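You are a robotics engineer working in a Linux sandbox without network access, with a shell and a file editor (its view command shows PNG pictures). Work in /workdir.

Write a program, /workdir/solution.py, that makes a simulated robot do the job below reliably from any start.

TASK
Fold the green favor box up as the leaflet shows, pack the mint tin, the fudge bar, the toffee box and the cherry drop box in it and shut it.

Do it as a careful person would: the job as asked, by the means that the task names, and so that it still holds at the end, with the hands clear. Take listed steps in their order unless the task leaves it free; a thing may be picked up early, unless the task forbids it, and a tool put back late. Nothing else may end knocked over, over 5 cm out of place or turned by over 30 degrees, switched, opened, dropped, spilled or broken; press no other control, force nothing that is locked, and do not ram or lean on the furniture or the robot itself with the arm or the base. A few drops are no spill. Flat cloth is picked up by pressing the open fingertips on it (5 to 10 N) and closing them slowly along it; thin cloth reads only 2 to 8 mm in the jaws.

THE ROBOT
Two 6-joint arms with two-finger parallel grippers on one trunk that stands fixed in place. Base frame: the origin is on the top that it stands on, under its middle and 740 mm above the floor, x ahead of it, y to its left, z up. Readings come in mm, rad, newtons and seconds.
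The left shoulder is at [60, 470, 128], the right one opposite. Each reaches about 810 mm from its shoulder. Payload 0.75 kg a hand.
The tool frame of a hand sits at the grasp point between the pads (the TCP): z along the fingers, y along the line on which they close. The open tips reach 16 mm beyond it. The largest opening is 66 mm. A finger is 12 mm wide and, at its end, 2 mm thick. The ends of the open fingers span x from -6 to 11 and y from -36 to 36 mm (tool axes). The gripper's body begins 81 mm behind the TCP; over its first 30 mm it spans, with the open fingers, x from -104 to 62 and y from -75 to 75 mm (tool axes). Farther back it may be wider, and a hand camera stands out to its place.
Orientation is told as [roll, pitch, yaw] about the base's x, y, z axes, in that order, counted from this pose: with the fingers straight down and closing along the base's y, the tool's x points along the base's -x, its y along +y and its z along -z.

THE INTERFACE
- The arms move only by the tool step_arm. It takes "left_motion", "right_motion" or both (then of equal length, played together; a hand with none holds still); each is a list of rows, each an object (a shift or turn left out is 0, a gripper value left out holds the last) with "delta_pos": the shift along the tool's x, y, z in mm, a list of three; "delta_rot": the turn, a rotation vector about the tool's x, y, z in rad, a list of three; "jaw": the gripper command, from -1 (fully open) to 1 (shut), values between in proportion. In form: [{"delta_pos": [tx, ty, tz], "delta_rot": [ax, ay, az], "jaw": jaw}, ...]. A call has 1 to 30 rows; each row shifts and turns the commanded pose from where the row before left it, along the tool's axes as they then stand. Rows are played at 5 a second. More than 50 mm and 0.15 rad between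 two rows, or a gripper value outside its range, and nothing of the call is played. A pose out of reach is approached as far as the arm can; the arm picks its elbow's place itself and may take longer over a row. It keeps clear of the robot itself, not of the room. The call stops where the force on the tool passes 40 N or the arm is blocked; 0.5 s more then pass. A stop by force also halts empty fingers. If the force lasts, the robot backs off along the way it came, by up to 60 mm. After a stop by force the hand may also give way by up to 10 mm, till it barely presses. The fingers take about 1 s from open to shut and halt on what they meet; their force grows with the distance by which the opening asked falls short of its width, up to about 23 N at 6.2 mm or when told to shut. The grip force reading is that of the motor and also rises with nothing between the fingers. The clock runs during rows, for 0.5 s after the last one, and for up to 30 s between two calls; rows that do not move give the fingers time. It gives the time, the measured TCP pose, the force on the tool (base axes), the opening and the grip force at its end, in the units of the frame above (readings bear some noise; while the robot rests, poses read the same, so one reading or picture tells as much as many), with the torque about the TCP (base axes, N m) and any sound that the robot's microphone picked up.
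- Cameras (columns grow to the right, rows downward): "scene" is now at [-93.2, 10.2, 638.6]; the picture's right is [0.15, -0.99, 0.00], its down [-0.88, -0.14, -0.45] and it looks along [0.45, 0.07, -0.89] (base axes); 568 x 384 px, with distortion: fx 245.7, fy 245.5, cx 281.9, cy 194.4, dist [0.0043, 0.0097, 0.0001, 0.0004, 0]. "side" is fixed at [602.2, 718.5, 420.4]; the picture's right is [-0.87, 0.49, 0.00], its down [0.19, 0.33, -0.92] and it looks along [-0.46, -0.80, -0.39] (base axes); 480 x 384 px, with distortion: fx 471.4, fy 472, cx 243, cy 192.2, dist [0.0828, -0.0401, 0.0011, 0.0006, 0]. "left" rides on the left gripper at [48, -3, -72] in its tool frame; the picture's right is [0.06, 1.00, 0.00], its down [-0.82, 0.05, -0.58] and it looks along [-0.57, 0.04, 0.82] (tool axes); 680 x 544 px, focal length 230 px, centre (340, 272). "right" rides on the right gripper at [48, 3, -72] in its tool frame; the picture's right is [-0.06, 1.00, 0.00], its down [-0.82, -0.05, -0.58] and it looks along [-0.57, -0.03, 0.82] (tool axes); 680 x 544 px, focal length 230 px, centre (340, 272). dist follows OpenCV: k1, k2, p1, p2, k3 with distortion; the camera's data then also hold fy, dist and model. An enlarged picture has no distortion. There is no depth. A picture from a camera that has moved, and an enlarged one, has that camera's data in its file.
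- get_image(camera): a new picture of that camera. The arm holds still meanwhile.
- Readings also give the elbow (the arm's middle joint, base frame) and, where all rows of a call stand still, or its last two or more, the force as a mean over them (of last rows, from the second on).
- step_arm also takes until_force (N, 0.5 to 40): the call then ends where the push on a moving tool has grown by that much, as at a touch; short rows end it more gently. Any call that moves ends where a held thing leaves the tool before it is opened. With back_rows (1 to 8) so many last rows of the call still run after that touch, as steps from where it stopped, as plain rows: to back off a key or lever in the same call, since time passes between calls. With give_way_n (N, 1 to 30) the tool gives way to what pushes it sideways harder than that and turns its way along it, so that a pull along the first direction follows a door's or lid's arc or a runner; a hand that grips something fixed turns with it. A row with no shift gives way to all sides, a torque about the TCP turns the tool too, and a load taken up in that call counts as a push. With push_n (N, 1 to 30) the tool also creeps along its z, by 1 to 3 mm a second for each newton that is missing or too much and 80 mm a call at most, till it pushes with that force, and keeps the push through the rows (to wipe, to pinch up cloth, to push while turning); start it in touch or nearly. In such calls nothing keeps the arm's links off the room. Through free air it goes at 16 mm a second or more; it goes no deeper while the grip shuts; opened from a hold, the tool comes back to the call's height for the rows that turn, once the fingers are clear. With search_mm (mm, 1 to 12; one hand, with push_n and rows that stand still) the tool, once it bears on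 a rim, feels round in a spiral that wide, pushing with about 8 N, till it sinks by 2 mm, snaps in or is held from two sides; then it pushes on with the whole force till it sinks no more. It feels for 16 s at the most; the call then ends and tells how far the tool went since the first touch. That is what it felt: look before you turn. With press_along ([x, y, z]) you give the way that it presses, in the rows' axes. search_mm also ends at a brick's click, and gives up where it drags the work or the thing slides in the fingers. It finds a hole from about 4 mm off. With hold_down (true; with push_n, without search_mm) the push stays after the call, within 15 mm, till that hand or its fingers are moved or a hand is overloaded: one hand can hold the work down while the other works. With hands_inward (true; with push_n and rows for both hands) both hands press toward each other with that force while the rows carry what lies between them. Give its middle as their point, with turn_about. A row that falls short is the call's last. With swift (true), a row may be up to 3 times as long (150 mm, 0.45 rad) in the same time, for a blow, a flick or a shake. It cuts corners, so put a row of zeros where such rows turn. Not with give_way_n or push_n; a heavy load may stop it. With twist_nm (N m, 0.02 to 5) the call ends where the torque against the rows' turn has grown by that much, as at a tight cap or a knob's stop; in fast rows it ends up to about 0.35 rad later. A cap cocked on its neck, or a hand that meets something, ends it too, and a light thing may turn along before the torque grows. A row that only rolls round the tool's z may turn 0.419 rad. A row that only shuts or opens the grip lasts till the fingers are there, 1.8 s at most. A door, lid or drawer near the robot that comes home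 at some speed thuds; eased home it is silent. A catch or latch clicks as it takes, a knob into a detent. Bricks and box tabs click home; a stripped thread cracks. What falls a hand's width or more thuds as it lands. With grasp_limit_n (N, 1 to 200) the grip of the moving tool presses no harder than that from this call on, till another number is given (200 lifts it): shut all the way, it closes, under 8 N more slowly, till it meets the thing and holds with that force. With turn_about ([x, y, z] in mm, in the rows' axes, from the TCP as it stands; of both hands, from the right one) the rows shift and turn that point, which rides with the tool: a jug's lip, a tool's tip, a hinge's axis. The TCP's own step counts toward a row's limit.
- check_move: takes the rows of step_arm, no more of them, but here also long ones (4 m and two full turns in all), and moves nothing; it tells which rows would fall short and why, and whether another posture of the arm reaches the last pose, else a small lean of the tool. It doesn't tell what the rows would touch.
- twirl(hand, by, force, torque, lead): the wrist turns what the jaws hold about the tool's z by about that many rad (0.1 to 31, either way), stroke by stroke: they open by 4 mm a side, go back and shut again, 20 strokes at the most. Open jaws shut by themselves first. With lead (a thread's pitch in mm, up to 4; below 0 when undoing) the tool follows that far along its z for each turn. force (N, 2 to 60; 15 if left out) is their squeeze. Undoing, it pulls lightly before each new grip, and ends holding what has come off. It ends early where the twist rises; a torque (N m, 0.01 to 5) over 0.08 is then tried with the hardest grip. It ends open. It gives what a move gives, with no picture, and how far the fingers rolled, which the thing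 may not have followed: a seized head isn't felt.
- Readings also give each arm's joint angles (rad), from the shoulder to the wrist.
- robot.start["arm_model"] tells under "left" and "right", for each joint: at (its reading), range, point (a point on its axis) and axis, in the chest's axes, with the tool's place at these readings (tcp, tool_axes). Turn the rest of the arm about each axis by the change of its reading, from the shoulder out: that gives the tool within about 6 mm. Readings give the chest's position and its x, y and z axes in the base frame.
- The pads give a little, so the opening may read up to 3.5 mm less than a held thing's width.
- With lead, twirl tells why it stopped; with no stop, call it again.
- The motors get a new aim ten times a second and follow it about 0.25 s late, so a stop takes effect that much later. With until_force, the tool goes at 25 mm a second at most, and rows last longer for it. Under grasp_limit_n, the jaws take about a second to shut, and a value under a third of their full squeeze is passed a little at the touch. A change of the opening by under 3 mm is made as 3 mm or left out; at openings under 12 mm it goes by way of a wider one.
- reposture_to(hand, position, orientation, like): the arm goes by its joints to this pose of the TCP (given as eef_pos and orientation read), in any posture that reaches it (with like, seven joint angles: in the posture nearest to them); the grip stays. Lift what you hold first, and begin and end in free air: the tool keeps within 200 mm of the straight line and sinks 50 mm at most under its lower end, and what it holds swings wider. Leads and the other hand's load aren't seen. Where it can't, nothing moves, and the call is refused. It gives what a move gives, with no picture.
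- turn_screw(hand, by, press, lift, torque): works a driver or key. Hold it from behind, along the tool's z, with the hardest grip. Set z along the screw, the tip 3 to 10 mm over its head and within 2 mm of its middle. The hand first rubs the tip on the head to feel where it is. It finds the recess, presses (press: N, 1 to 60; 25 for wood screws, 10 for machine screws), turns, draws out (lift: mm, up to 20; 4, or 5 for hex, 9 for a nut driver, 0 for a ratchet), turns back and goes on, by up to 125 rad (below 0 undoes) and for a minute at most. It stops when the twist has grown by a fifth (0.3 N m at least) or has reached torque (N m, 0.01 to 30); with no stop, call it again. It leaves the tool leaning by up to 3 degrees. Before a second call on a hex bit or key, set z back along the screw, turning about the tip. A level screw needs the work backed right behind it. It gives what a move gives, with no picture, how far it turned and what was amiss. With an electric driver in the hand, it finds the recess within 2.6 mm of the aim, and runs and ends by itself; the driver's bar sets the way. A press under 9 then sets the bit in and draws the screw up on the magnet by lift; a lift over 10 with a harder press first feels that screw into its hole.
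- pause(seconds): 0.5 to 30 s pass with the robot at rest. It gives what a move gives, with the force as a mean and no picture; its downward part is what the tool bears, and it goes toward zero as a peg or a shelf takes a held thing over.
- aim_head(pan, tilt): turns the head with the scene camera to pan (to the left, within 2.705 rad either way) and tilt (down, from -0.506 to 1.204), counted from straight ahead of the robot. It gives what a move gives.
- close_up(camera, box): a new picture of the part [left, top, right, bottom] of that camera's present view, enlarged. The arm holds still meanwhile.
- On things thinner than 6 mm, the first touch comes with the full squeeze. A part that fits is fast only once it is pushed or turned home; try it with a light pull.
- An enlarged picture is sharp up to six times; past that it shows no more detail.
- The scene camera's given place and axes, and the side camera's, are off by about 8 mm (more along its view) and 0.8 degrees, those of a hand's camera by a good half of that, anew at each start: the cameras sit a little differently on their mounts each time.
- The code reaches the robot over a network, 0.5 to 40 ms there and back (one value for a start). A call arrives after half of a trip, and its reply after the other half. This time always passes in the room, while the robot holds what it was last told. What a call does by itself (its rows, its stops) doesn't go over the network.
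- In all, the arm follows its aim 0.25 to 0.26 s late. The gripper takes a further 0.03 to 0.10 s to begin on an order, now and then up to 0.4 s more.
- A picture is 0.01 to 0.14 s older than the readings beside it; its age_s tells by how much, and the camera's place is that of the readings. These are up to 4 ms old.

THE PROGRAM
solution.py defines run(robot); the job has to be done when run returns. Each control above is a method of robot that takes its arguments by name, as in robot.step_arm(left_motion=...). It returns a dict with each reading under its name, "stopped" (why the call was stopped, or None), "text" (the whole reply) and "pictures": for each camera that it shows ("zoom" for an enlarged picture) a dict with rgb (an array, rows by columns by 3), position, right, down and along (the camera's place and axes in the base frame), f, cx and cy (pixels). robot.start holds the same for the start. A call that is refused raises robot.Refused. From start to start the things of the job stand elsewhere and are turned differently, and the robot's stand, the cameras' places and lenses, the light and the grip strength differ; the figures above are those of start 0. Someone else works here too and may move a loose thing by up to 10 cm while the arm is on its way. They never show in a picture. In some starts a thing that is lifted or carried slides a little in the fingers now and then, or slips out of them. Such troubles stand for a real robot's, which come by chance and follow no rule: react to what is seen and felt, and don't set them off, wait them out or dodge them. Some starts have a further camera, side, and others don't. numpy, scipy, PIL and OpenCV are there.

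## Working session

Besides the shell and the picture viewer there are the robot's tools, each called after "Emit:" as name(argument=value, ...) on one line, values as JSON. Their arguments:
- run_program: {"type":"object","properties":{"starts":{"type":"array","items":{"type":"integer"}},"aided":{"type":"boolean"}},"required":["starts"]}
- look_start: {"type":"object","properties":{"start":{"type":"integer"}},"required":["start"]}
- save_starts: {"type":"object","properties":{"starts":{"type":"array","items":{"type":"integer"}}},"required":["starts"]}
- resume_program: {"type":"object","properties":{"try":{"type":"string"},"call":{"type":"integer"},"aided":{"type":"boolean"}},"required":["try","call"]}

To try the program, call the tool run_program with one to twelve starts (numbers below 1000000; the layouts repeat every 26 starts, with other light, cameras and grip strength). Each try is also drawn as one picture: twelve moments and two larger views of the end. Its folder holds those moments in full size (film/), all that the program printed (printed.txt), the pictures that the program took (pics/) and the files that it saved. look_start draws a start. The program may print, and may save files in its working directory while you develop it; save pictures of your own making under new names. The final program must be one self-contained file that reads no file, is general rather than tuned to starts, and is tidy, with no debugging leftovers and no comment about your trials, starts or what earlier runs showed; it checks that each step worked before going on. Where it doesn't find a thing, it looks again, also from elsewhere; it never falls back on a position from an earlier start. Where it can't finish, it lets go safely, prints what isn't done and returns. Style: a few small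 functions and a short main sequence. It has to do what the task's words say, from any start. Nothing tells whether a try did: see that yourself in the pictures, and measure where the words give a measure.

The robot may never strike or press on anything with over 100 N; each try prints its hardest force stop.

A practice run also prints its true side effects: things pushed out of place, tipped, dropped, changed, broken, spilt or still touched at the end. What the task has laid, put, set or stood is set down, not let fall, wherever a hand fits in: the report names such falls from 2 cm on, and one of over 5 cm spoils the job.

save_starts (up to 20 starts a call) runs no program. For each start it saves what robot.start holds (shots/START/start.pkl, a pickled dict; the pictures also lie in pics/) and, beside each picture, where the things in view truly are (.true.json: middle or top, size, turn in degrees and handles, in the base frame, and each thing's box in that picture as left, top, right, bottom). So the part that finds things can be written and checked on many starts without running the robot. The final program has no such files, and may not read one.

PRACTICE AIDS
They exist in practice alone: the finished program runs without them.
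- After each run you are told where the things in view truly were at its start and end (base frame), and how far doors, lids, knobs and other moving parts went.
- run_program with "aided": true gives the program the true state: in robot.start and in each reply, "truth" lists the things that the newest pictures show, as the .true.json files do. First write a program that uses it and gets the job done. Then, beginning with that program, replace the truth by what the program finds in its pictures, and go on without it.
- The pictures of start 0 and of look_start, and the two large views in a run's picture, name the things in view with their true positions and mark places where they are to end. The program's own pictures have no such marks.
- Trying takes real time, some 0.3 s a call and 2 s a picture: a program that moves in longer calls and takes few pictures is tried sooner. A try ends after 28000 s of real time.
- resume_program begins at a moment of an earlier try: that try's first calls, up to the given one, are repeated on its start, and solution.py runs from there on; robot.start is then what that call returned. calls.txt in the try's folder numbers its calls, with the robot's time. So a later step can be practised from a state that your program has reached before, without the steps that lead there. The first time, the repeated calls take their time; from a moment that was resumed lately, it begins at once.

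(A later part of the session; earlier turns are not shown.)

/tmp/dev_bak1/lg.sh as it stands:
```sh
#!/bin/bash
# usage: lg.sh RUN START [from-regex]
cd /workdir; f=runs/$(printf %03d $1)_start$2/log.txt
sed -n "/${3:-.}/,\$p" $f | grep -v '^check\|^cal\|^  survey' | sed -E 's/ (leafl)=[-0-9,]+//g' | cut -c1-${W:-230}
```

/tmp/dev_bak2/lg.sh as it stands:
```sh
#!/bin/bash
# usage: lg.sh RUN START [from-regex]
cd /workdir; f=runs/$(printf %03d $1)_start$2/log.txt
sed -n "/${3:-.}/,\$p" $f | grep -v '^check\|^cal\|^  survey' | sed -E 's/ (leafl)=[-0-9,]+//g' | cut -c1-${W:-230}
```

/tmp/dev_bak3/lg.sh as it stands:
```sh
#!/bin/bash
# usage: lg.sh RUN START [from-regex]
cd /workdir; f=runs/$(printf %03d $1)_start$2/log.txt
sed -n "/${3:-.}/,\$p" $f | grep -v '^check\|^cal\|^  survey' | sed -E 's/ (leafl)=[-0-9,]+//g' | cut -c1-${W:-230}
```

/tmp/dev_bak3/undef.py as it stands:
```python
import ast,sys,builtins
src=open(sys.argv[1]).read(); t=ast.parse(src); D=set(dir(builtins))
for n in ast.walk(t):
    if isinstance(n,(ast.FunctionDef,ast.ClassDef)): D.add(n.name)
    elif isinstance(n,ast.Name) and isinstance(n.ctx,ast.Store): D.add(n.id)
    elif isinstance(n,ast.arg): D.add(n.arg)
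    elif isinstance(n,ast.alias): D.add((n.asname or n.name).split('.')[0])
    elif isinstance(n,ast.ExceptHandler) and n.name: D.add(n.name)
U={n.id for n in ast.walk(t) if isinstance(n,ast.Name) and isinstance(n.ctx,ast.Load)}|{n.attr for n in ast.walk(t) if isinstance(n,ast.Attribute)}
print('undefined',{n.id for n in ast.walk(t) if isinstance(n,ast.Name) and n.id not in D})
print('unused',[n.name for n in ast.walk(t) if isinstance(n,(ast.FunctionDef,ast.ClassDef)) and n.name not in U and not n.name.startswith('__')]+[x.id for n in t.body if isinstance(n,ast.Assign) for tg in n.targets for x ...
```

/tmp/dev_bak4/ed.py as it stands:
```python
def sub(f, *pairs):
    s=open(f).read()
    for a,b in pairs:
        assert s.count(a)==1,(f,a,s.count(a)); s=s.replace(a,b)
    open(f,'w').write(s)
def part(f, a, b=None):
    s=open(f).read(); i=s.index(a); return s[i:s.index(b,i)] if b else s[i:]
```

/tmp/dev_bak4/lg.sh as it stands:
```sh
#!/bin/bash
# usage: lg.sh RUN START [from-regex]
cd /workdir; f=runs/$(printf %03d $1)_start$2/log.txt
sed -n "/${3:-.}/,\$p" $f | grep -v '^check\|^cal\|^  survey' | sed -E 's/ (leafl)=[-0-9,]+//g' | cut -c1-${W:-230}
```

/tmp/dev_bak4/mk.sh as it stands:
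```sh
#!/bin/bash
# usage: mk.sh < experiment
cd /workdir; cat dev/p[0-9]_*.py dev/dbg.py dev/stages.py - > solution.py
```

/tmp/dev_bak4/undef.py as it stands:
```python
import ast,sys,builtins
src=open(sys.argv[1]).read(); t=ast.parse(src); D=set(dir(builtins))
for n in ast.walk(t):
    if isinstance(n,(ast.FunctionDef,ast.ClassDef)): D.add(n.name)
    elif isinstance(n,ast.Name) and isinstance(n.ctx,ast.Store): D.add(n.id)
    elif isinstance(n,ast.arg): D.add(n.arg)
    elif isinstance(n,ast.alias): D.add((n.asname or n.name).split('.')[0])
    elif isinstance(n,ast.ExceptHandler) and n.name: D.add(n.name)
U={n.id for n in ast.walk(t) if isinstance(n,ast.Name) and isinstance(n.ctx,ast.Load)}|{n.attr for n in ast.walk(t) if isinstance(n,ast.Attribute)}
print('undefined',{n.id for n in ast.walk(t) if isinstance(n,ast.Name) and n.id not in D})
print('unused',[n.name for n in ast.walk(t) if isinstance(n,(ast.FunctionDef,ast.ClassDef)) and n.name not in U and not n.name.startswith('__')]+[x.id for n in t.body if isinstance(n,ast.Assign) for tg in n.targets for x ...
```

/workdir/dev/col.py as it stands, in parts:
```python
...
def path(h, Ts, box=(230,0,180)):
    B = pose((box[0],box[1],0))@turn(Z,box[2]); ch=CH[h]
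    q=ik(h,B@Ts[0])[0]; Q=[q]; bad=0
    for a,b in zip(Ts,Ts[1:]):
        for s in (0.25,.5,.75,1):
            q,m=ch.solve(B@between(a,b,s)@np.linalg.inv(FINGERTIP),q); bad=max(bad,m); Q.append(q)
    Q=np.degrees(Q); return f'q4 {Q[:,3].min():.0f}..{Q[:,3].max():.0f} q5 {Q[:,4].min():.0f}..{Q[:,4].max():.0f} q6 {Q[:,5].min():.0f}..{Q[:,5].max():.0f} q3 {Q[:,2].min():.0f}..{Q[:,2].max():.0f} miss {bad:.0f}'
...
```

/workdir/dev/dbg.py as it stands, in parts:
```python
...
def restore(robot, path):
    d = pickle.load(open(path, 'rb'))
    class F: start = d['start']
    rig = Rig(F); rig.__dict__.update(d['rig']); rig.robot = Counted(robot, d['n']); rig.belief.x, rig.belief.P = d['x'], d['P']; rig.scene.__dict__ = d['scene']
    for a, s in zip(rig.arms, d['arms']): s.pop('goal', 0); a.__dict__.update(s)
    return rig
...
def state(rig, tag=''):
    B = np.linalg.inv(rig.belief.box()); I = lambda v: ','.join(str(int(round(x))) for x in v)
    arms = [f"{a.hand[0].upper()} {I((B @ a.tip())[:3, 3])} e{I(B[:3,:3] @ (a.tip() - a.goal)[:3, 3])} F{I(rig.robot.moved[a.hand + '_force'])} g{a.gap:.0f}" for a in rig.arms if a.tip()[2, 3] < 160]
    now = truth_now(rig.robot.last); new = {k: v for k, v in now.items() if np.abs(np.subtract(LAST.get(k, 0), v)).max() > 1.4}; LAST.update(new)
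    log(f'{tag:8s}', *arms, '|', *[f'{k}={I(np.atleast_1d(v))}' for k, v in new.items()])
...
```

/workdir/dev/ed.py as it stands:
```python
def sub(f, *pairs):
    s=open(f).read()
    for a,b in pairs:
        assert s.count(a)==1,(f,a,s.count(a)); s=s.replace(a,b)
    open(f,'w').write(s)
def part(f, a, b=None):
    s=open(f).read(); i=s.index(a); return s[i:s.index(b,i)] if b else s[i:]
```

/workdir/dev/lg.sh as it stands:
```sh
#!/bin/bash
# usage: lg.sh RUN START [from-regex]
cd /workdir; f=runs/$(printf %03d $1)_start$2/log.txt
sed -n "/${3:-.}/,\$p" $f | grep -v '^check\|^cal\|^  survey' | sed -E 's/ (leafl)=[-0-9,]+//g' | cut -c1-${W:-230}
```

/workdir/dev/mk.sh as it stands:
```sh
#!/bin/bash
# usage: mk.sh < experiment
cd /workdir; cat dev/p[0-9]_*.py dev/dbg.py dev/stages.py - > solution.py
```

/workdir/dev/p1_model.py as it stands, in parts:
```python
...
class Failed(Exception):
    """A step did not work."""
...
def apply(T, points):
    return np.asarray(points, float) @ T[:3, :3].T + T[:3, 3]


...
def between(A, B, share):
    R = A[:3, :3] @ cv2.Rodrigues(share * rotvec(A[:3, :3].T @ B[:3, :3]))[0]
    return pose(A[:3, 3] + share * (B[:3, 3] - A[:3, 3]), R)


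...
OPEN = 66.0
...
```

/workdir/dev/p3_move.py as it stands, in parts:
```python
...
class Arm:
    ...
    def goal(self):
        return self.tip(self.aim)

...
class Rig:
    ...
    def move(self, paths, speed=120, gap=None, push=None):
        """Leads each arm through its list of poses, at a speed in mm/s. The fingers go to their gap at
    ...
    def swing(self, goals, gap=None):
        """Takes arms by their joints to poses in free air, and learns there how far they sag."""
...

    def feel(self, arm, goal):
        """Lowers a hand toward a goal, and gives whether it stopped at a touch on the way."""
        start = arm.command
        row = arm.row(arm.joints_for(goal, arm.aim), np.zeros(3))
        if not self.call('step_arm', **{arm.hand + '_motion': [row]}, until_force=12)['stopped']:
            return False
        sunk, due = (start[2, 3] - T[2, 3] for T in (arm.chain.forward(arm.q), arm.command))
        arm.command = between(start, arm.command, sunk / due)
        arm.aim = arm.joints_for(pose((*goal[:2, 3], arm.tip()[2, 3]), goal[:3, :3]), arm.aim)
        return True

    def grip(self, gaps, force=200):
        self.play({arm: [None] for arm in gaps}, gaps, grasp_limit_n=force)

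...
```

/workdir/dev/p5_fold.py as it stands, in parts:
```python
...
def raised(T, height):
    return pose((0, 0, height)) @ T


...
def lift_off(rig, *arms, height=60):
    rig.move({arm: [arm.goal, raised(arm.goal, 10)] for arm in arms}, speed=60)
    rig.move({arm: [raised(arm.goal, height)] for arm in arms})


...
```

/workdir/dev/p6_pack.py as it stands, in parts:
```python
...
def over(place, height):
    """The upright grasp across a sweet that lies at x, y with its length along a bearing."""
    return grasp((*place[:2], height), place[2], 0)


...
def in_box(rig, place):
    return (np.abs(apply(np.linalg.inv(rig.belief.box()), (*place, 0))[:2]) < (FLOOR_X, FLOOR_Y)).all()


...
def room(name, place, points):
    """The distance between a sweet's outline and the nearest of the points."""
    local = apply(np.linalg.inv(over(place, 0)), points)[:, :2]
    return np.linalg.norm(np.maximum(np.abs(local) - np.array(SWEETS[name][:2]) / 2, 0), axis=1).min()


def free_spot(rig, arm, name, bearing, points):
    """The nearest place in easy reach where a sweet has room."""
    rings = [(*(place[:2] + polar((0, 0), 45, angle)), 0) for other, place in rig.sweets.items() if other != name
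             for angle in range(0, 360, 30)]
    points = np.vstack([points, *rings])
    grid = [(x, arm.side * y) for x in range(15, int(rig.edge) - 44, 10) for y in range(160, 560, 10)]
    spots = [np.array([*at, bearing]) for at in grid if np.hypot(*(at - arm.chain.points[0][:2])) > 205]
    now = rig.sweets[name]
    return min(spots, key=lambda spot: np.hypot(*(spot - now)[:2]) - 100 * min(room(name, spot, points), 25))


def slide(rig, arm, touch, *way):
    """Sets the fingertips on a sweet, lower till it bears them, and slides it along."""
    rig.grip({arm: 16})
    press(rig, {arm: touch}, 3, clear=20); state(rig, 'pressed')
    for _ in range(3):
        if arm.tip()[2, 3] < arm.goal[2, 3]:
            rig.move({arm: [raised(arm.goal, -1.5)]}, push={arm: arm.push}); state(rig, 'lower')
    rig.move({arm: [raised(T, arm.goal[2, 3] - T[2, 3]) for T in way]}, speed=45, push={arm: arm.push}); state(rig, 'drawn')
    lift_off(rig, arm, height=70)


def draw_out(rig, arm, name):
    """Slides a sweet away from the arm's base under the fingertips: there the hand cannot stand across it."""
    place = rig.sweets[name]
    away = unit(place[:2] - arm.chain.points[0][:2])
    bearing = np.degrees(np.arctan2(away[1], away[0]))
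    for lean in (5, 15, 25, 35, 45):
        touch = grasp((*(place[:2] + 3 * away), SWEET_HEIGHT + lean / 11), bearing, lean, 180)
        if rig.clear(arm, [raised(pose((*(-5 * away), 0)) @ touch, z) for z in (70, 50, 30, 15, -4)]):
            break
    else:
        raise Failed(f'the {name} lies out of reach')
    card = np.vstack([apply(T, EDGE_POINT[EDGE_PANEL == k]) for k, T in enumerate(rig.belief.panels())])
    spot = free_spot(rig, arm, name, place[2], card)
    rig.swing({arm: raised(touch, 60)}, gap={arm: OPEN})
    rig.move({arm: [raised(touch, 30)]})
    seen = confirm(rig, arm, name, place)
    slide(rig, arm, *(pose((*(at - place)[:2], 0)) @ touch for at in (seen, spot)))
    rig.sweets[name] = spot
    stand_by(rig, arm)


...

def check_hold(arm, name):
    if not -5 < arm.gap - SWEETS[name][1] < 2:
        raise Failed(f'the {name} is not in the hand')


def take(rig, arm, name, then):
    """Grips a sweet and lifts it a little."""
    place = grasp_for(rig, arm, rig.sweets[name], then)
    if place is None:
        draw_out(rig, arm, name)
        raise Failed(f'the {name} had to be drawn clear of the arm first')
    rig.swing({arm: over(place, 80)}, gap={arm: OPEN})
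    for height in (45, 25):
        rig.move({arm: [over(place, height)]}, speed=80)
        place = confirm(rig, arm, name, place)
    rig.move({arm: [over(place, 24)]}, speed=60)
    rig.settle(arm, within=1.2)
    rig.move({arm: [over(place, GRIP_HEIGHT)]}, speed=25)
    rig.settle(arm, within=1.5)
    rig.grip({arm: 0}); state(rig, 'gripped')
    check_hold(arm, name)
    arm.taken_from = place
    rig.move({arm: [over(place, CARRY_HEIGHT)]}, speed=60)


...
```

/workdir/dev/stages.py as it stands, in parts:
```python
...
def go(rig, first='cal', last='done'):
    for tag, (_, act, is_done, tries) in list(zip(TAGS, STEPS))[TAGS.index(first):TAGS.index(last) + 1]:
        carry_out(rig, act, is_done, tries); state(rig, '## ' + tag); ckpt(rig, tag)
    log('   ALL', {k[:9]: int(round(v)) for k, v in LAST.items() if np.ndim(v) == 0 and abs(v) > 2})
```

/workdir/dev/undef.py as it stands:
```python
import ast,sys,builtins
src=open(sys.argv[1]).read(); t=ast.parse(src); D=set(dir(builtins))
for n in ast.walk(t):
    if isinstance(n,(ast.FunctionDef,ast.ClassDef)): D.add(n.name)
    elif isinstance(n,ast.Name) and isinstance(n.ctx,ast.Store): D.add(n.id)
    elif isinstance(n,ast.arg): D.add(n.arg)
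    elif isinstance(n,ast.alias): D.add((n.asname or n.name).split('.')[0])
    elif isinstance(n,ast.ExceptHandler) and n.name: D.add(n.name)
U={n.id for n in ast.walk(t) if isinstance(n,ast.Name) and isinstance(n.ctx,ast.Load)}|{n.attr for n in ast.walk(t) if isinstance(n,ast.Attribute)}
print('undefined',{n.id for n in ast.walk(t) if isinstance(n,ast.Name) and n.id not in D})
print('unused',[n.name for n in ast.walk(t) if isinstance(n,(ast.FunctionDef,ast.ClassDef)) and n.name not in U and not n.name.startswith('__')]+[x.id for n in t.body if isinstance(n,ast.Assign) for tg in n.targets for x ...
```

```bash
cd /workdir; python3 - <<'E'
import sys; sys.path.insert(0,'dev')
from ed import *
f='dev/p3_move.py'
sub(f,(part(f,'    def feel(','    def grip('),'''    def upthrust(self, arm):
        return self.reply[arm.hand + '_force'][2]

'''))
f='dev/p6_pack.py'
sub(f,(part(f,'def slide(','def draw_out('),'''def slide(rig, arm, touch, *way):
    """Slides a sweet along under the fingertips, lowering them in small steps whenever it does not bear them."""
    rig.grip({arm: 16})
    rig.move({arm: [raised(touch, 34), raised(touch, 26)]}, speed=60)
    borne = rig.upthrust(arm) + 6
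    for a, b in zip((touch, *way), way):
        for share in np.linspace(0, 1, 2 + int(np.linalg.norm((b - a)[:3, 3]) / 15))[1:]:
            while rig.upthrust(arm) < borne and arm.goal[2, 3] > touch[2, 3] - 6:
                rig.move({arm: [raised(arm.goal, -1.5)]})
            state(rig, 'pressed')
            rig.move({arm: [raised(between(a, b, share), arm.goal[2, 3] - touch[2, 3])]}, speed=45)
    state(rig, 'drawn')
    lift_off(rig, arm, height=70)


'''),
('''    """Slides a sweet away from the arm's base under the fingertips: there the hand cannot stand across it."""''',
 '''    """Slides a sweet to a free spot, away from the arm's base or whatever else leaves the hand no room."""'''),
("    rig.swing({arm: raised(touch, 60)}, gap={arm: OPEN})\n    rig.move({arm: [raised(touch, 30)]})\n",
 "    rig.swing({arm: raised(touch, 60)}, gap={arm: OPEN})\n    rig.move({arm: [raised(touch, 42)]})\n"),
("range(160, 560, 10)","range(180, 560, 10)"),
("def check_hold(",'''def is_hemmed_in(rig, name):
    """Whether another sweet or a wall of the box stands where the open fingers would go."""
    T = over(rig.sweets[name], 0)
    tips = apply(T, [(x, y, 0) for x in (-10, 10) for y in (-40, -30, 30, 40)])
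    knuckles = apply(T, [(x, y, 0) for x in (-28, 28) for y in (-62, 62)])
    return (any(room(other, place, tips) < 4 for other, place in rig.sweets.items() if other != name)
            or any(in_box(rig, point[:2]) for point in knuckles))


def check_hold('''),
("""    if place is None:
        draw_out(rig, arm, name)
        raise Failed(f'the {name} had to be drawn clear of the arm first')""","""    if place is None or is_hemmed_in(rig, name):
        draw_out(rig, arm, name)
        raise Failed(f'the {name} had to be drawn clear first')"""))
E
dev/mk.sh <<'E'
def experiment(robot):
    rig = restore(robot, '/workdir/runs/068_start38/ck_locked.pkl')
    go(rig, 'mint', 'cherry')
E
```

```text
(no output)
```

Emit:
resume_program(try="068_start38", call=264, aided=true)

```text
start 38: the program ran to its end; ended at 672 s after 268 calls; force stops 0; side effects: none; picture: runs/071_start38/film.png
truly, at the start (base frame, mm): green favor box middle [173.0, -8.0, 2.0], turned 87.0 degrees; mint tin middle [201.0, -425.0, 9.0], turned 142.0 degrees; green favor box inside top [169.0, -8.0, 3.0], turned 87.0 degrees; fudge bar middle [297.0, -240.0, 9.0], turned 105.0 degrees; toffee box middle [62.0, 280.0, 9.0], turned 73.0 degrees; cherry drop box middle [237.0, 323.0, 9.0], turned -154.0 degrees; green favor box left front ear middle [247.0, -125.0, 2.0], turned to -0.0 degrees (shut 90.0, open 0.0); green favor box right front ear middle [258.0, 101.0, 2.0], turned to -0.0 degrees (shut 90.0, open 0.0); green favor box front wall middle [253.0, -12.0, 2.0], turned to 0.0 degrees (shut 90.0, open 0.0); green favor box left outer wall middle [167.0, -128.0, 2.0], turned to -0.0 degrees (shut 90.0, open 0.0); green favor box left wall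 top middle [166.0, -158.0, 2.0], turned to 0.0 degrees (shut 90.0, open 0.0); green favor box left inner wall middle [165.0, -187.0, 2.0], turned to 0.0 degrees (shut 90.0, open 0.0); green favor box right inner wall middle [182.0, 171.0, 2.0], turned to 0.0 degrees (shut 90.0, open 0.0); green favor box right wall top middle [180.0, 141.0, 2.0], turned to 0.0 degrees (shut 90.0, open 0.0); green favor box right outer wall middle [179.0, 112.0, 2.0], turned to -0.0 degrees (shut 90.0, open 0.0); green favor box left back ear middle [89.0, -118.0, 2.0], turned to 0.0 degrees (shut 90.0, open 0.0)
truly, at the end (base frame, mm): green favor box middle [241.0, -2.0, 2.0], turned -91.0 degrees; mint tin middle [273.0, -46.0, 12.0], turned -90.0 degrees; green favor box inside top [245.0, -2.0, 3.0], turned -91.0 degrees; fudge bar middle [277.0, 35.0, 12.0], turned 89.0 degrees; toffee box middle [233.0, 40.0, 12.0], turned 90.0 degrees; cherry drop box middle [230.0, -40.0, 12.0], turned -90.0 degrees; green favor box left lid wing middle [333.0, 99.0, 93.0], turned to 0.3 degrees (shut 90.0, open 0.0); green favor box right lid wing middle [332.0, -104.0, 93.0], turned to -0.8 degrees (shut 90.0, open 0.0); green favor box left wall top middle [242.0, 89.0, 55.0], turned to 90.9 degrees (shut 90.0, open 0.0); green favor box right wall top middle [240.0, -92.0, 55.0], turned to 90.5 degrees (shut 90.0, open 0.0); green favor box left back ear middle [273.0, 88.0, 27.0], turned to 89.5 degrees (shut 90.0, open 0.0); green favor box left outer wall middle [242.0, 92.0, 28.0], turned to 89.5 degrees (shut 90.0, open 0.0); green favor box right back ear middle [271.0, -92.0, 27.0], turned to 89.5 degrees (shut 90.0, open 0.0); green favor box right outer wall middle [240.0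, -95.0, 28.0], turned to 89.5 degrees (shut 90.0, open 0.0); green favor box left inner wall middle [242.0, 85.0, 28.0], turned to 88.4 degrees (shut 90.0, open 0.0); green favor box right inner wall middle [240.0, -88.0, 28.0], turned to 88.7 degrees (shut 90.0, open 0.0)
truly, parts that move: green favor box left front ear turns from 90 (shut) to 0 (open) degrees: -0 at the start, -38.1 to 155.7 on the way, 89.5 at the end; green favor box right front ear turns from 90 (shut) to 0 (open) degrees: -0 at the start, -38.1 to 152.7 on the way, 89.5 at the end; green favor box front wall turns from 90 (shut) to 0 (open) degrees: 0 at the start, 0 to 149.2 on the way, 89.2 at the end; green favor box left outer wall turns from 90 (shut) to 0 (open) degrees: -0 at the start, -0 to 90.5 on the way, 89.5 at the end; green favor box left wall top turns from 90 (shut) to 0 (open) degrees: 0 at the start, 0 to 99.1 on the way, 90.9 at the end; green favor box left inner wall turns from 90 (shut) to 0 (open) degrees: 0 at the start, 0 to 108.9 on the way, 88.4 at the end; green favor box right inner wall turns from 90 (shut) to 0 (open) degrees: 0 at the start, 0 to 108 on the way, 88.7 at the end; green favor box right wall top turns from 90 (shut) to 0 (open) degrees: 0 at the start, 0 to 99.4 on the way, 90.5 at the end
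Trouble: the mint tin had to be drawn clear first
Trouble: a move was stopped: stopped in row 13 (right hand): the held thing left the tool; the commanded pose is now the measured one
Trouble: the mint tin had to be drawn clear first
Trouble: the mint tin had to be drawn clear first
```

```bash
cd /workdir; W=130 dev/lg.sh 71 38 | grep -E 'TROUB|   at|##|drawn|pressed|BAD|Fail|trouble|hover' | head -60
```

```text
  hover mint  0.98 [ 203.5 -422.5  142.5] err [2.5 2.5 0.5]
pressed  R 25,422,19 e2,-1,0 F-1,-1,18 g16 | box=232,-1,2,-181,0 mint =201,-424,8,142 fudge=292,-273,9,91 toffe=62,280,9,73 cherr=
pressed  R 10,415,19 e0,-2,1 F-1,0,18 g16 | mint =216,-417,8,142 top+=90
pressed  R -2,409,19 e1,-2,1 F-10,-4,13 g16 | mint =228,-412,8,142 back ear+=90
pressed  R -15,403,19 e1,-2,1 F-10,-4,12 g16 | mint =241,-406,8,142
drawn    R -27,397,19 e1,-3,1 F-7,-2,7 g16 | mint =254,-400,8,142
TROUBLE the mint tin had to be drawn clear first
trouble  | inner+=89
   at None
  hover mint  0.98 [ 257.2 -397.3  142.1] err [3.2 2.7 0.1]
  hover mint  0.98 [ 257.6 -397.2  142.2] err [3.6 2.8 0.2]
TROUBLE a move was stopped: stopped in row 13 (right hand): the held thing left the tool; the commanded pose is now the measured o
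trouble  R -46,286,38 e0,0,0 F-1,0,-1 g0 | mint =277,-327,17,179
   at None
  hover mint  0.94 [ 279.4 -324.    -0.1] err [2.4 3.  0.9]
pressed  L 8,-289,147 e0,0,-3 F3,-2,0 g66 R -51,323,34 e1,0,1 F0,-2,14 g15 |
pressed  L 8,-289,147 e0,0,-3 F2,-2,0 g66 R -50,337,18 e1,3,0 F-3,-2,14 g16 | mint =279,-337,8,180
pressed  L 8,-289,147 e0,0,-3 F2,-1,-1 g66 R -50,346,18 e-1,0,2 F0,1,22 g16 | mint =279,-345,8,180
drawn    L 8,-289,147 e0,0,-3 F1,-2,-1 g66 R -49,356,18 e-1,-3,2 F5,5,4 g16 | mint =278,-355,8,180
TROUBLE the mint tin had to be drawn clear first
trouble  L 8,-289,147 e0,0,-3 F1,-2,-1 g66 | mint =276,-357,9,179
   at None
  hover mint  0.98 [ 278.6 -354.8   -0.7] err [2.6 2.2 0.3]
pressed  R -50,355,18 e2,1,0 F-1,0,13 g16 |
drawn    R -48,358,19 e0,-1,1 F6,4,2 g16 | mint =275,-359,9,179
TROUBLE the mint tin had to be drawn clear first
trouble  |
   at None
  hover mint  0.98 [ 277.7 -356.8   -0.7] err [2.7 3.2 0.3]
  hover mint  0.97 [ 277.8 -356.9   -1. ] err [ 2.8  3.1 -0. ]
   at [-31.2  43.5 269.7]
## mint  |
  hover fudge 0.97 [ 294.6 -269.9   90.1] err [2.6 2.1 0.1]
  hover fudge 0.98 [ 294.6 -269.8   90.5] err [2.6 2.2 0.5]
   at [-36.2 -36.5 270.1]
## fudge |
  hover toffe 0.99 [ 63.9 281.   73.2] err [1.9 1.  0.2]
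  hover toffe 0.99 [ 64.  280.8  73.2] err [2.  0.8 0.2]
   at [  7.7 -41.5 270.2]
## toffee | toffe=233,41,12,89
  hover cherr 0.97 [293.6 343.1  90.3] err [1.6 1.1 0.3]
  hover cherr 0.98 [293.7 343.   90.1] err [1.7 1.  0.1]
   at [  9.6  38.9 270.8]
## cherry | box=241,-2,2,-181,0 mint =273,-46,12,-90 fudge=277,35,12,89 cherr=230,-40,12,-90
```

```bash
cd /workdir; ls; ls dev; cat dev/mk.sh; cat dev/inject.py; cat dev/final.py
```

```text
dev
pics
runs
shots
solution.py
start0
tmp
base0.py
cal1.py
cal2.py
col.py
dbg.py
dry.py
ed.py
ends.py
final.py
flat.py
fr1.py
inject.py
last.sh
layouts.py
lg.sh
mk.sh
off.py
off1.py
old_p5.txt
p1_model.py
p2_see.py
p3_move.py
p4_cal.py
p5_fold.py
p6_pack.py
p7_lid.py
p8_run.py
rect.py
stages.py
sum.sh
tab.py
tip1.py
tip2.py
undef.py
#!/bin/bash
# usage: mk.sh < experiment
cd /workdir; cat dev/p[0-9]_*.py dev/dbg.py dev/stages.py - > solution.py
_pack = pack
FAULTS = {}
def drop(rig, arm):
    rig.grip({arm: 60}); rig.grip({arm: 0}); raise Failed('injected slip')
def faulty(rig, name):
    fault = FAULTS.pop(name, None)
    if fault is None: return _pack(rig, name)
    survey(rig, [name])
    arm, box, (x, y) = rig.nearer(rig.sweets[name]), rig.belief.box(), SLOT[name]
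    bearing = rig.belief['box'][5] + 90 * arm.facing
    door, spot = (np.r_[apply(box, (x, b, 0))[:2], bearing] for b in (170 * arm.facing, y))
    take(rig, arm, name, spot)
    rig.swing({arm: over(door, CARRY_HEIGHT)})
    if fault == 'table': drop(rig, arm)
    rig.move({arm: [over(door, 72)]})
    if fault == 'stop': raise Failed('injected stop')
    a, b, turned, height = fault
    at = np.r_[apply(box, (a, b * arm.facing, 0))[:2], bearing + turned]
    rig.move({arm: [over(at, 72), over(at, height)]}); drop(rig, arm)
for k, name in enumerate(SLOT):
    STEPS[9 + k] = (STEPS[9 + k][0], partial(faulty, name=name), *STEPS[9 + k][2:])
import ast, glob, re, sys
DEV = {'log', 'state', 'full', 'snap', 'ckpt', 'versus', 'tabs'}
src = ''.join(open(f).read() for f in sorted(glob.glob('/workdir/dev/p[0-9]_*.py')))
lines = src.split('\n')
cuts = [n for n in ast.walk(ast.parse(src)) if isinstance(n, ast.Expr) and isinstance(n.value, ast.Call)
        and isinstance(n.value.func, ast.Name) and n.value.func.id in DEV]
for n in sorted(cuts, key=lambda n: (-n.lineno, -n.col_offset)):
    assert n.lineno == n.end_lineno
    l = lines[n.lineno - 1]
    head, tail = l[:n.col_offset], l[n.end_col_offset:]
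    if head.strip():
        lines[n.lineno - 1] = head.rstrip().rstrip(';') + tail
    elif tail.strip():
        lines[n.lineno - 1] = head + tail.lstrip('; ')
    else:
        del lines[n.lineno - 1]
out = '\n'.join(lines).replace('share = view.fit_box((8, 4, 2))', 'view.fit_box((8, 4, 2))')
ast.parse(out)
open(sys.argv[1] if len(sys.argv) > 1 else '/workdir/solution.py', 'w').write(out)
for k, l in enumerate(out.split('\n'), 1):
    if len(l) > 120: print(k, len(l), l.strip()[:90])
print(out.count('\n'), 'lines')
```

```bash
cd /workdir; python3 dev/final.py; python3 dev/undef.py solution.py; wc solution.py; cp solution.py /tmp/final_v3.py; sed -n 1,330p solution.py
```

```text
1638 lines
undefined set()
unused ['run']
 1638  9343 73982 solution.py
"""Folds the green favor box as its leaflet shows, packs the four sweets in it and shuts it.

Lengths are in mm and angles in degrees, but for joints. The box frame has its origin on the
table under the middle of the floor, x toward the front wall, y along it and z up.
"""
import re
from contextlib import suppress
from functools import partial

import cv2
import numpy as np
from scipy.ndimage import gaussian_filter, map_coordinates
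from scipy.optimize import minimize
from scipy.spatial.transform import Rotation

X, Y, Z = np.eye(3)


class Failed(Exception):
    """A step did not work."""


# ---------------------------------------------------------------- poses

def unit(v):
    return np.asarray(v, float) / np.linalg.norm(v)


def pose(place=(0, 0, 0), axes=np.eye(3)):
    T = np.eye(4)
    T[:3, :3], T[:3, 3] = axes, place
    return T


def turn(axis, degrees, about=(0, 0, 0)):
    R = cv2.Rodrigues(np.radians(degrees) * np.asarray(axis, float))[0]
    return pose(about - R @ about, R)


def nudge(six):
    """The pose of a small shift and a rotation vector."""
    return pose(six[:3]) @ turn(six[3:], 1)


def apply(T, points):
    return np.asarray(points, float) @ T[:3, :3].T + T[:3, 3]


def rotvec(R):
    return Rotation.from_matrix(R[:3, :3]).as_rotvec()


def between(A, B, share):
    R = A[:3, :3] @ cv2.Rodrigues(share * rotvec(A[:3, :3].T @ B[:3, :3]))[0]
    return pose(A[:3, 3] + share * (B[:3, 3] - A[:3, 3]), R)


# ---------------------------------------------------------------- the box

CARD = 3.0
FLOOR_X, FLOOR_Y, WALL = 54.0, 93.2, 53.3


def blank():
    """Each panel's parent, a point and the axis of its crease, and its outline on the flat blank."""
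    def both(half):
        return half + [(x, -y) for x, y in half[::-1]]

    panels = {
        'floor': (None, (0, 0), Z, both([(54, 93.2), (-54, 93.2)])),
        'front': ('floor', (54, 0), -Y, both([(97, 3), (107.4, 11), (107.4, 90.2), (54, 90.2)])),
        'back': ('floor', (-54, 0), Y, both([(-54, 90.2), (-107.4, 90.2)])),
        'lid': ('back', (-107.4, 0), Y, both([(-107.4, 82), (-211.4, 82)])),
        'tuck': ('lid', (-211.4, 0), Y, both([(-211.4, 76.7), (-236, 76.7), (-246, 73.5), (-254.5, 65), (-257.5, 54)])),
    }
    ear = [(57.6, 90), (57.6, 134.6), (61.4, 139.1), (89.5, 139.1), (103.5, 114), (105.6, 90)]
    wing = [(-110, 82), (-110, 86), (-114.7, 96), (-121, 103.4), (-129, 110), (-140, 117.4), (-153.5, 125),
            (-189, 125), (-204.2, 82)]
    for side, mark in ((1, '+'), (-1, '-')):
        for name, parent, crease, outline in (
                ('front ear', 'front', 90, ear),
                ('back ear', 'back', 90, [(-x, y) for x, y in ear]),
                ('outer', 'floor', 93.2, [(55.5, 93.2), (55.5, 146.2), (-55.5, 146.2), (-55.5, 93.2)]),
                ('top', 'outer' + mark, 146.2, [(51.5, 146.2), (51.2, 153.2), (-51.2, 153.2), (-51.5, 146.2)]),
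                ('inner', 'top' + mark, 153.2, [(51.2, 153.2), (48.6, 203.4), (-48.6, 203.4), (-51.2, 153.2)]),
                ('wing', 'lid', 82, wing)):
            panels[name + mark] = (parent, (0, side * crease), side * X, [(x, side * y) for x, y in outline])
    return panels


PANELS = blank()
NAMES = list(PANELS)
OUTLINES = [[(x, y, CARD / 2) for x, y in panel[3]] for panel in PANELS.values()]
SLOTS = [[(a * x, b * y) for x, y in ((17.6, 84.2), (39.6, 84.2), (39.6, 88.6), (17.6, 88.6))]
         for a in (1, -1) for b in (1, -1)]


def panel_poses(angles):
    """How each panel has moved from the flat blank, in the box frame, at these fold angles."""
    poses = {'floor': np.eye(4)}
    for name in NAMES[1:]:
        parent, point, axis, _ = PANELS[name]
        poses[name] = poses[parent] @ turn(axis, angles.get(name, 0), np.array([*point, CARD / 2]))
    return poses


def inside(outline, point):
    return cv2.pointPolygonTest(np.float32(outline), (float(point[0]), float(point[1])), False) > 0


def edge_samples():
    """Points along the cut edges: panel number, place on the blank, outward normal, and whether
    a neighbour lies against that edge while the blank is flat."""
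    rows = []
    outlines = [(k, PANELS[name][3], 1) for k, name in enumerate(NAMES) if k] + [(0, slot, -1) for slot in SLOTS]
    for k, outline, outward in outlines:
        corners = np.array(outline, float)
        for a, b in zip(corners, np.roll(corners, -1, 0)):
            length = np.linalg.norm(b - a)
            normal = np.array([b[1] - a[1], a[0] - b[0]]) / length
            normal *= -outward if inside(outline, (a + b) / 2 + 0.3 * normal) else outward
            for along in np.linspace(2, length - 2, int(length / 3)) if length > 6 else ():
                point = a + (b - a) * along / length
                near = [reach for reach in (0.5, 4) if k and any(inside(p[3], point + reach * normal)
                                                                 for p in PANELS.values())]
                if 0.5 not in near:
                    rows.append((k, *point, *normal, bool(near)))
    rows = np.array(rows)
    flat = np.zeros((len(rows), 1))
    return rows[:, 0].astype(int), np.c_[rows[:, 1:3], flat + CARD / 2], np.c_[rows[:, 3:5], flat], rows[:, 5] > 0


EDGE_PANEL, EDGE_POINT, EDGE_NORMAL, EDGE_SLIT = edge_samples()
PANEL_MAP = np.full((480, 560), -1, np.int32)
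for number, panel in enumerate(PANELS.values()):
    cv2.fillPoly(PANEL_MAP, [np.int32(np.round(np.array(panel[3]) + (280, 240)))], number)


def hidden(points, own, eye, poses):
    """Which of the points some other panel hides from the eye."""
    covered = np.zeros(len(points), bool)
    for k, T in enumerate(poses):
        a, b = apply(np.linalg.inv(T), eye), apply(np.linalg.inv(T), points)
        share = (CARD / 2 - a[2]) / (b[:, 2] - a[2] + 1e-9)
        hit = a + share[:, None] * (b - a)
        column, row = np.clip(hit[:, :2] + (280.5, 240.5), 0, (559, 479)).astype(int).T
        covered |= (share > 0) & (share < 1) & (PANEL_MAP[row, column] == k) & (own != k)
    return covered


# ---------------------------------------------------------------- the sweets

SWEET_HEIGHT = 17.0
# Length, width and the range of hues, as an angle in the plane of log(red / green) and log(blue / green).
SWEETS = {'fudge bar': (75, 34, (304, 342)), 'cherry drop box': (70, 36, (345, 395)),
          'mint tin': (60, 40, (105, 165)), 'toffee box': (65, 42, (265, 303))}


def sweet_corners(name, place, heights=(0, SWEET_HEIGHT)):
    """The corners of a sweet whose place is x, y and the bearing of its length."""
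    length, width, _ = SWEETS[name]
    corners = [(x * length / 2, y * width / 2, z) for z in heights for x in (1, -1) for y in (1, -1)]
    return apply(pose((*place[:2], 0)) @ turn(Z, place[2]), corners)


# ---------------------------------------------------------------- the arms

HANDS = ('left', 'right')
SIDE = {'left': 1, 'right': -1}
JOINTS = [0, 1, 3, 4, 5, 6]
FINGERTIP = pose((3.5, 0, 16.4))
# The outline of a finger's end as its camera sees it: outer edge, end, inner edge (fingertip frame, shut).
FINGER_END = np.array([(9.6, 2.1, -15.6), (5.1, 0, -0.6), (-5.05, 0, -0.6), (-9.55, 1.0, -15.6)])
OPEN = 66.0


def read_tool(reply, hand):
    axes = Rotation.from_euler('xyz', reply[hand + '_orientation']).as_matrix() @ np.diag([-1.0, 1, -1])
    return pose(reply[hand + '_eef_pos'], axes)


class Chain:
    """An arm's kinematics as its motors see them."""

    def __init__(self, start, hand):
        model, chest = start['arm_model'][hand], np.array(start['chest position'])
        self.rest, self.range = np.array(model['at'])[JOINTS], np.array(model['range'])[JOINTS]
        self.points = np.array(model['point'])[JOINTS] + chest
        self.axes = np.array([unit(model['axis'][j]) for j in JOINTS])
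        self.tool = pose(model['tcp'] + chest, Rotation.from_matrix(np.transpose(model['tool_axes'])).as_matrix())

    def links(self, q):
        T, moved = np.eye(4), []
        for axis, point, angle in zip(self.axes, self.points, np.degrees(q - self.rest)):
            T = T @ turn(axis, angle, point)
            moved.append(T)
        return np.array(moved)

    def forward(self, q):
        return self.links(q)[-1] @ self.tool

    def jacobian(self, q):
        links = self.links(q)
        axes = np.einsum('jab,jb->ja', links[:, :3, :3], self.axes)
        points = np.einsum('jab,jb->ja', links[:, :3, :3], self.points) + links[:, :3, 3]
        return np.vstack([np.cross(axes, (links[-1] @ self.tool)[:3, 3] - points).T, axes.T])

    def solve(self, goal, q, forward=None):
        """The joint angles next to q at which forward gives the goal, and by how much that is missed."""
        forward, scale = forward or self.forward, np.array([1, 1, 1, 200, 200, 200])
        for _ in range(60):
            T = forward(q)
            error = np.r_[goal[:3, 3] - T[:3, 3], rotvec(goal[:3, :3] @ T[:3, :3].T)] * scale
            if np.abs(error).max() < 0.02:
                break
            J = self.jacobian(q) * scale[:, None]
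            step = np.linalg.solve(J.T @ J + 4 * np.eye(6), J.T @ error)
            q = q + step * min(1, 0.3 / np.abs(step).max())
        return q, np.abs(error).max()


# ---------------------------------------------------------------- seeing

class Picture:
    def __init__(self, data):
        self.rgb, self.focal = data['rgb'], data['f']
        self.centre = np.array([data['cx'], data['cy']]) - 0.5
        if 'dist' in data:
            lens = np.array([[self.focal, 0, self.centre[0]], [0, data['fy'], self.centre[1]], [0, 0, 1]])
            self.rgb = cv2.undistort(self.rgb, lens, np.array(data['dist'], float))
        axes = Rotation.from_matrix(np.c_[data['right'], data['down'], data['along']]).as_matrix()
        self.told = pose(data['position'], axes)
        colour = self.rgb.astype(np.float32)
        self.green = colour[..., 1] - colour[..., 0]
        self.light = colour.max(2)
        self.card = self.green > 0.13 * self.light + 4

    def project(self, camera, points):
        seen = (points - camera[:3, 3]) @ camera[:3, :3]
        return seen[..., :2] / np.maximum(seen[..., 2:], 1e-3) * self.focal + self.centre

    def patches(self, hues):
        """The convex outlines of the things whose hue against the table's white lies in a range: as far as
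        that hue reaches, pale or vivid, and as far as their sharp edges do, since glare may bleach them."""
        colour = cv2.GaussianBlur(self.rgb.astype(np.float32), (0, 0), 0.8)
        dimmest = colour.min(2)
        colour /= np.median(colour[dimmest >= np.percentile(dimmest, 85)], axis=0)
        red, green, blue = np.log(colour + 0.04).transpose(2, 0, 1)
        hue, vivid = np.degrees(np.arctan2(blue - green, red - green)), np.hypot(blue - green, red - green)
        tinted = ((hue - hues[0]) % 360 < hues[1] - hues[0]) & (colour.max(2) > 0.15)
        masks = [cv2.morphologyEx(np.uint8(tinted & (vivid > least)), cv2.MORPH_OPEN, np.ones((3, 3)))
                 for least in (0.07, 0.14, 0.3)]
        edges = cv2.Canny(np.uint8(np.clip(200 * colour, 0, 255)), 50, 100)
        for mask in (*masks, masks[0] | edges):
            mask = cv2.morphologyEx(mask, cv2.MORPH_CLOSE, np.ones((5, 5)))
            for patch in cv2.findContours(mask, cv2.RETR_EXTERNAL, cv2.CHAIN_APPROX_SIMPLE)[0]:
                if cv2.contourArea(patch) > 30:
                    hull = cv2.convexHull(patch)
                    within = cv2.fillConvexPoly(np.zeros_like(mask), hull, 1) > 0
                    if np.mean((tinted[within] - 0.5) * vivid[within] ** 2) > 0.005:
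                        yield np.float32(hull[:, 0])


def sample(image, pixels, outside=np.nan):
    return map_coordinates(image, [pixels[..., 1], pixels[..., 0]], order=1, cval=outside)


def normals(pixels, along, outward):
    """Unit normals in the picture of edges through pixels and along, pointing to outward's side."""
    normal = (along - pixels)[:, ::-1] * (1, -1)
    normal *= np.sign((normal * (outward - pixels)).sum(1))[:, None]
    return normal / (np.linalg.norm(normal, axis=1)[:, None] + 1e-9)


def steepest_fall(image, pixels, normal, reach):
    """How far along each normal the image falls most steeply, and how steeply per pixel."""
    steps = np.arange(-reach - 1, reach + 1.01, 0.5)
    profile = sample(gaussian_filter(image, max(0.7, reach / 10)), pixels[:, None] + normal[:, None] * steps[:, None])
    fall = np.nan_to_num(profile[:, :-2] - profile[:, 2:])
    k = (fall * np.exp(-0.5 * (steps[1:-1] / reach) ** 2))[:, 1:-1].argmax(1) + 1
    before, peak, after = (fall[np.arange(len(k)), k + d] for d in (-1, 0, 1))
    shift = np.clip(0.5 * (before - after) / np.minimum(before - 2 * peak + after, -1e-6), -1, 1)
    return steps[k + 1] + 0.5 * shift, peak * (peak >= np.maximum(before, after))


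def finger_outline(gap):
    """Points on the outline of the fingers' ends, and at each the way along it and the way out of the finger."""
    edges = np.diff(FINGER_END, axis=0)
    points = (FINGER_END[:-1] + np.linspace(0.15, 0.85, 12)[:, None, None] * edges).reshape(-1, 3) + (0, gap / 2, 0)
    along, outward = np.tile(edges / 20, (12, 1)), np.tile([(1, 0, 0), (0, -1, 0), (0, -1, 0)], (12, 1))
    return [np.vstack([a, a * (1, -1, 1)]) for a in (points, along, outward)]


class Belief:
    """A Kalman filter over the errors of the arms and the cameras, the box's pose and its fold angles."""

    def __init__(self, chains):
        spreads = {'scene': [6, 6, 6, 0.6, 0.6, 0.6], 'box': [0.01] * 6, 'folds': [0.01] * (len(NAMES) - 1),
                   'jitter': [0.01] * 6}
        for hand in HANDS:
            spreads.update({hand + ' joints': [1, 0.7, 0.7, 3, 3, 4], hand + ' base': [2, 2, 2, 0.4, 0.4, 0.4],
                            hand + ' tip': [1, 0.7, 1], hand + ' camera': [4, 4, 7, 0.4, 0.4, 0.4]})
        ends = np.cumsum([len(s) for s in spreads.values()])
        self.index = {key: np.arange(end - len(s), end) for (key, s), end in zip(spreads.items(), ends)}
        self.index.update({name: self.index['folds'][k:k + 1] for k, name in enumerate(NAMES[1:])})
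        self.spreads, self.chains = np.concatenate(list(spreads.values())), chains
        self.forget()

    def forget(self):
        self.x, self.P = np.zeros(len(self.spreads)), np.diag(self.spreads ** 2)

    def __getitem__(self, key):
        return self.x[self.index[key]]

    def reset(self, key, spread, value=None):
        """Forgets what is known of these numbers, down to the given spread."""
        i = self.index[key]
        self.P[i, :] = self.P[:, i] = 0
        self.P[i, i] = np.square(spread)
        if value is not None:
            self.x[i] = value

    def angles(self):
        return dict(zip(NAMES[1:], self['folds']))

    def box(self):
        x, y, z, roll, pitch, yaw = self['box']
        return pose((x, y, z)) @ turn(Z, yaw) @ turn((roll, pitch, 0), 1)

    def panels(self):
```

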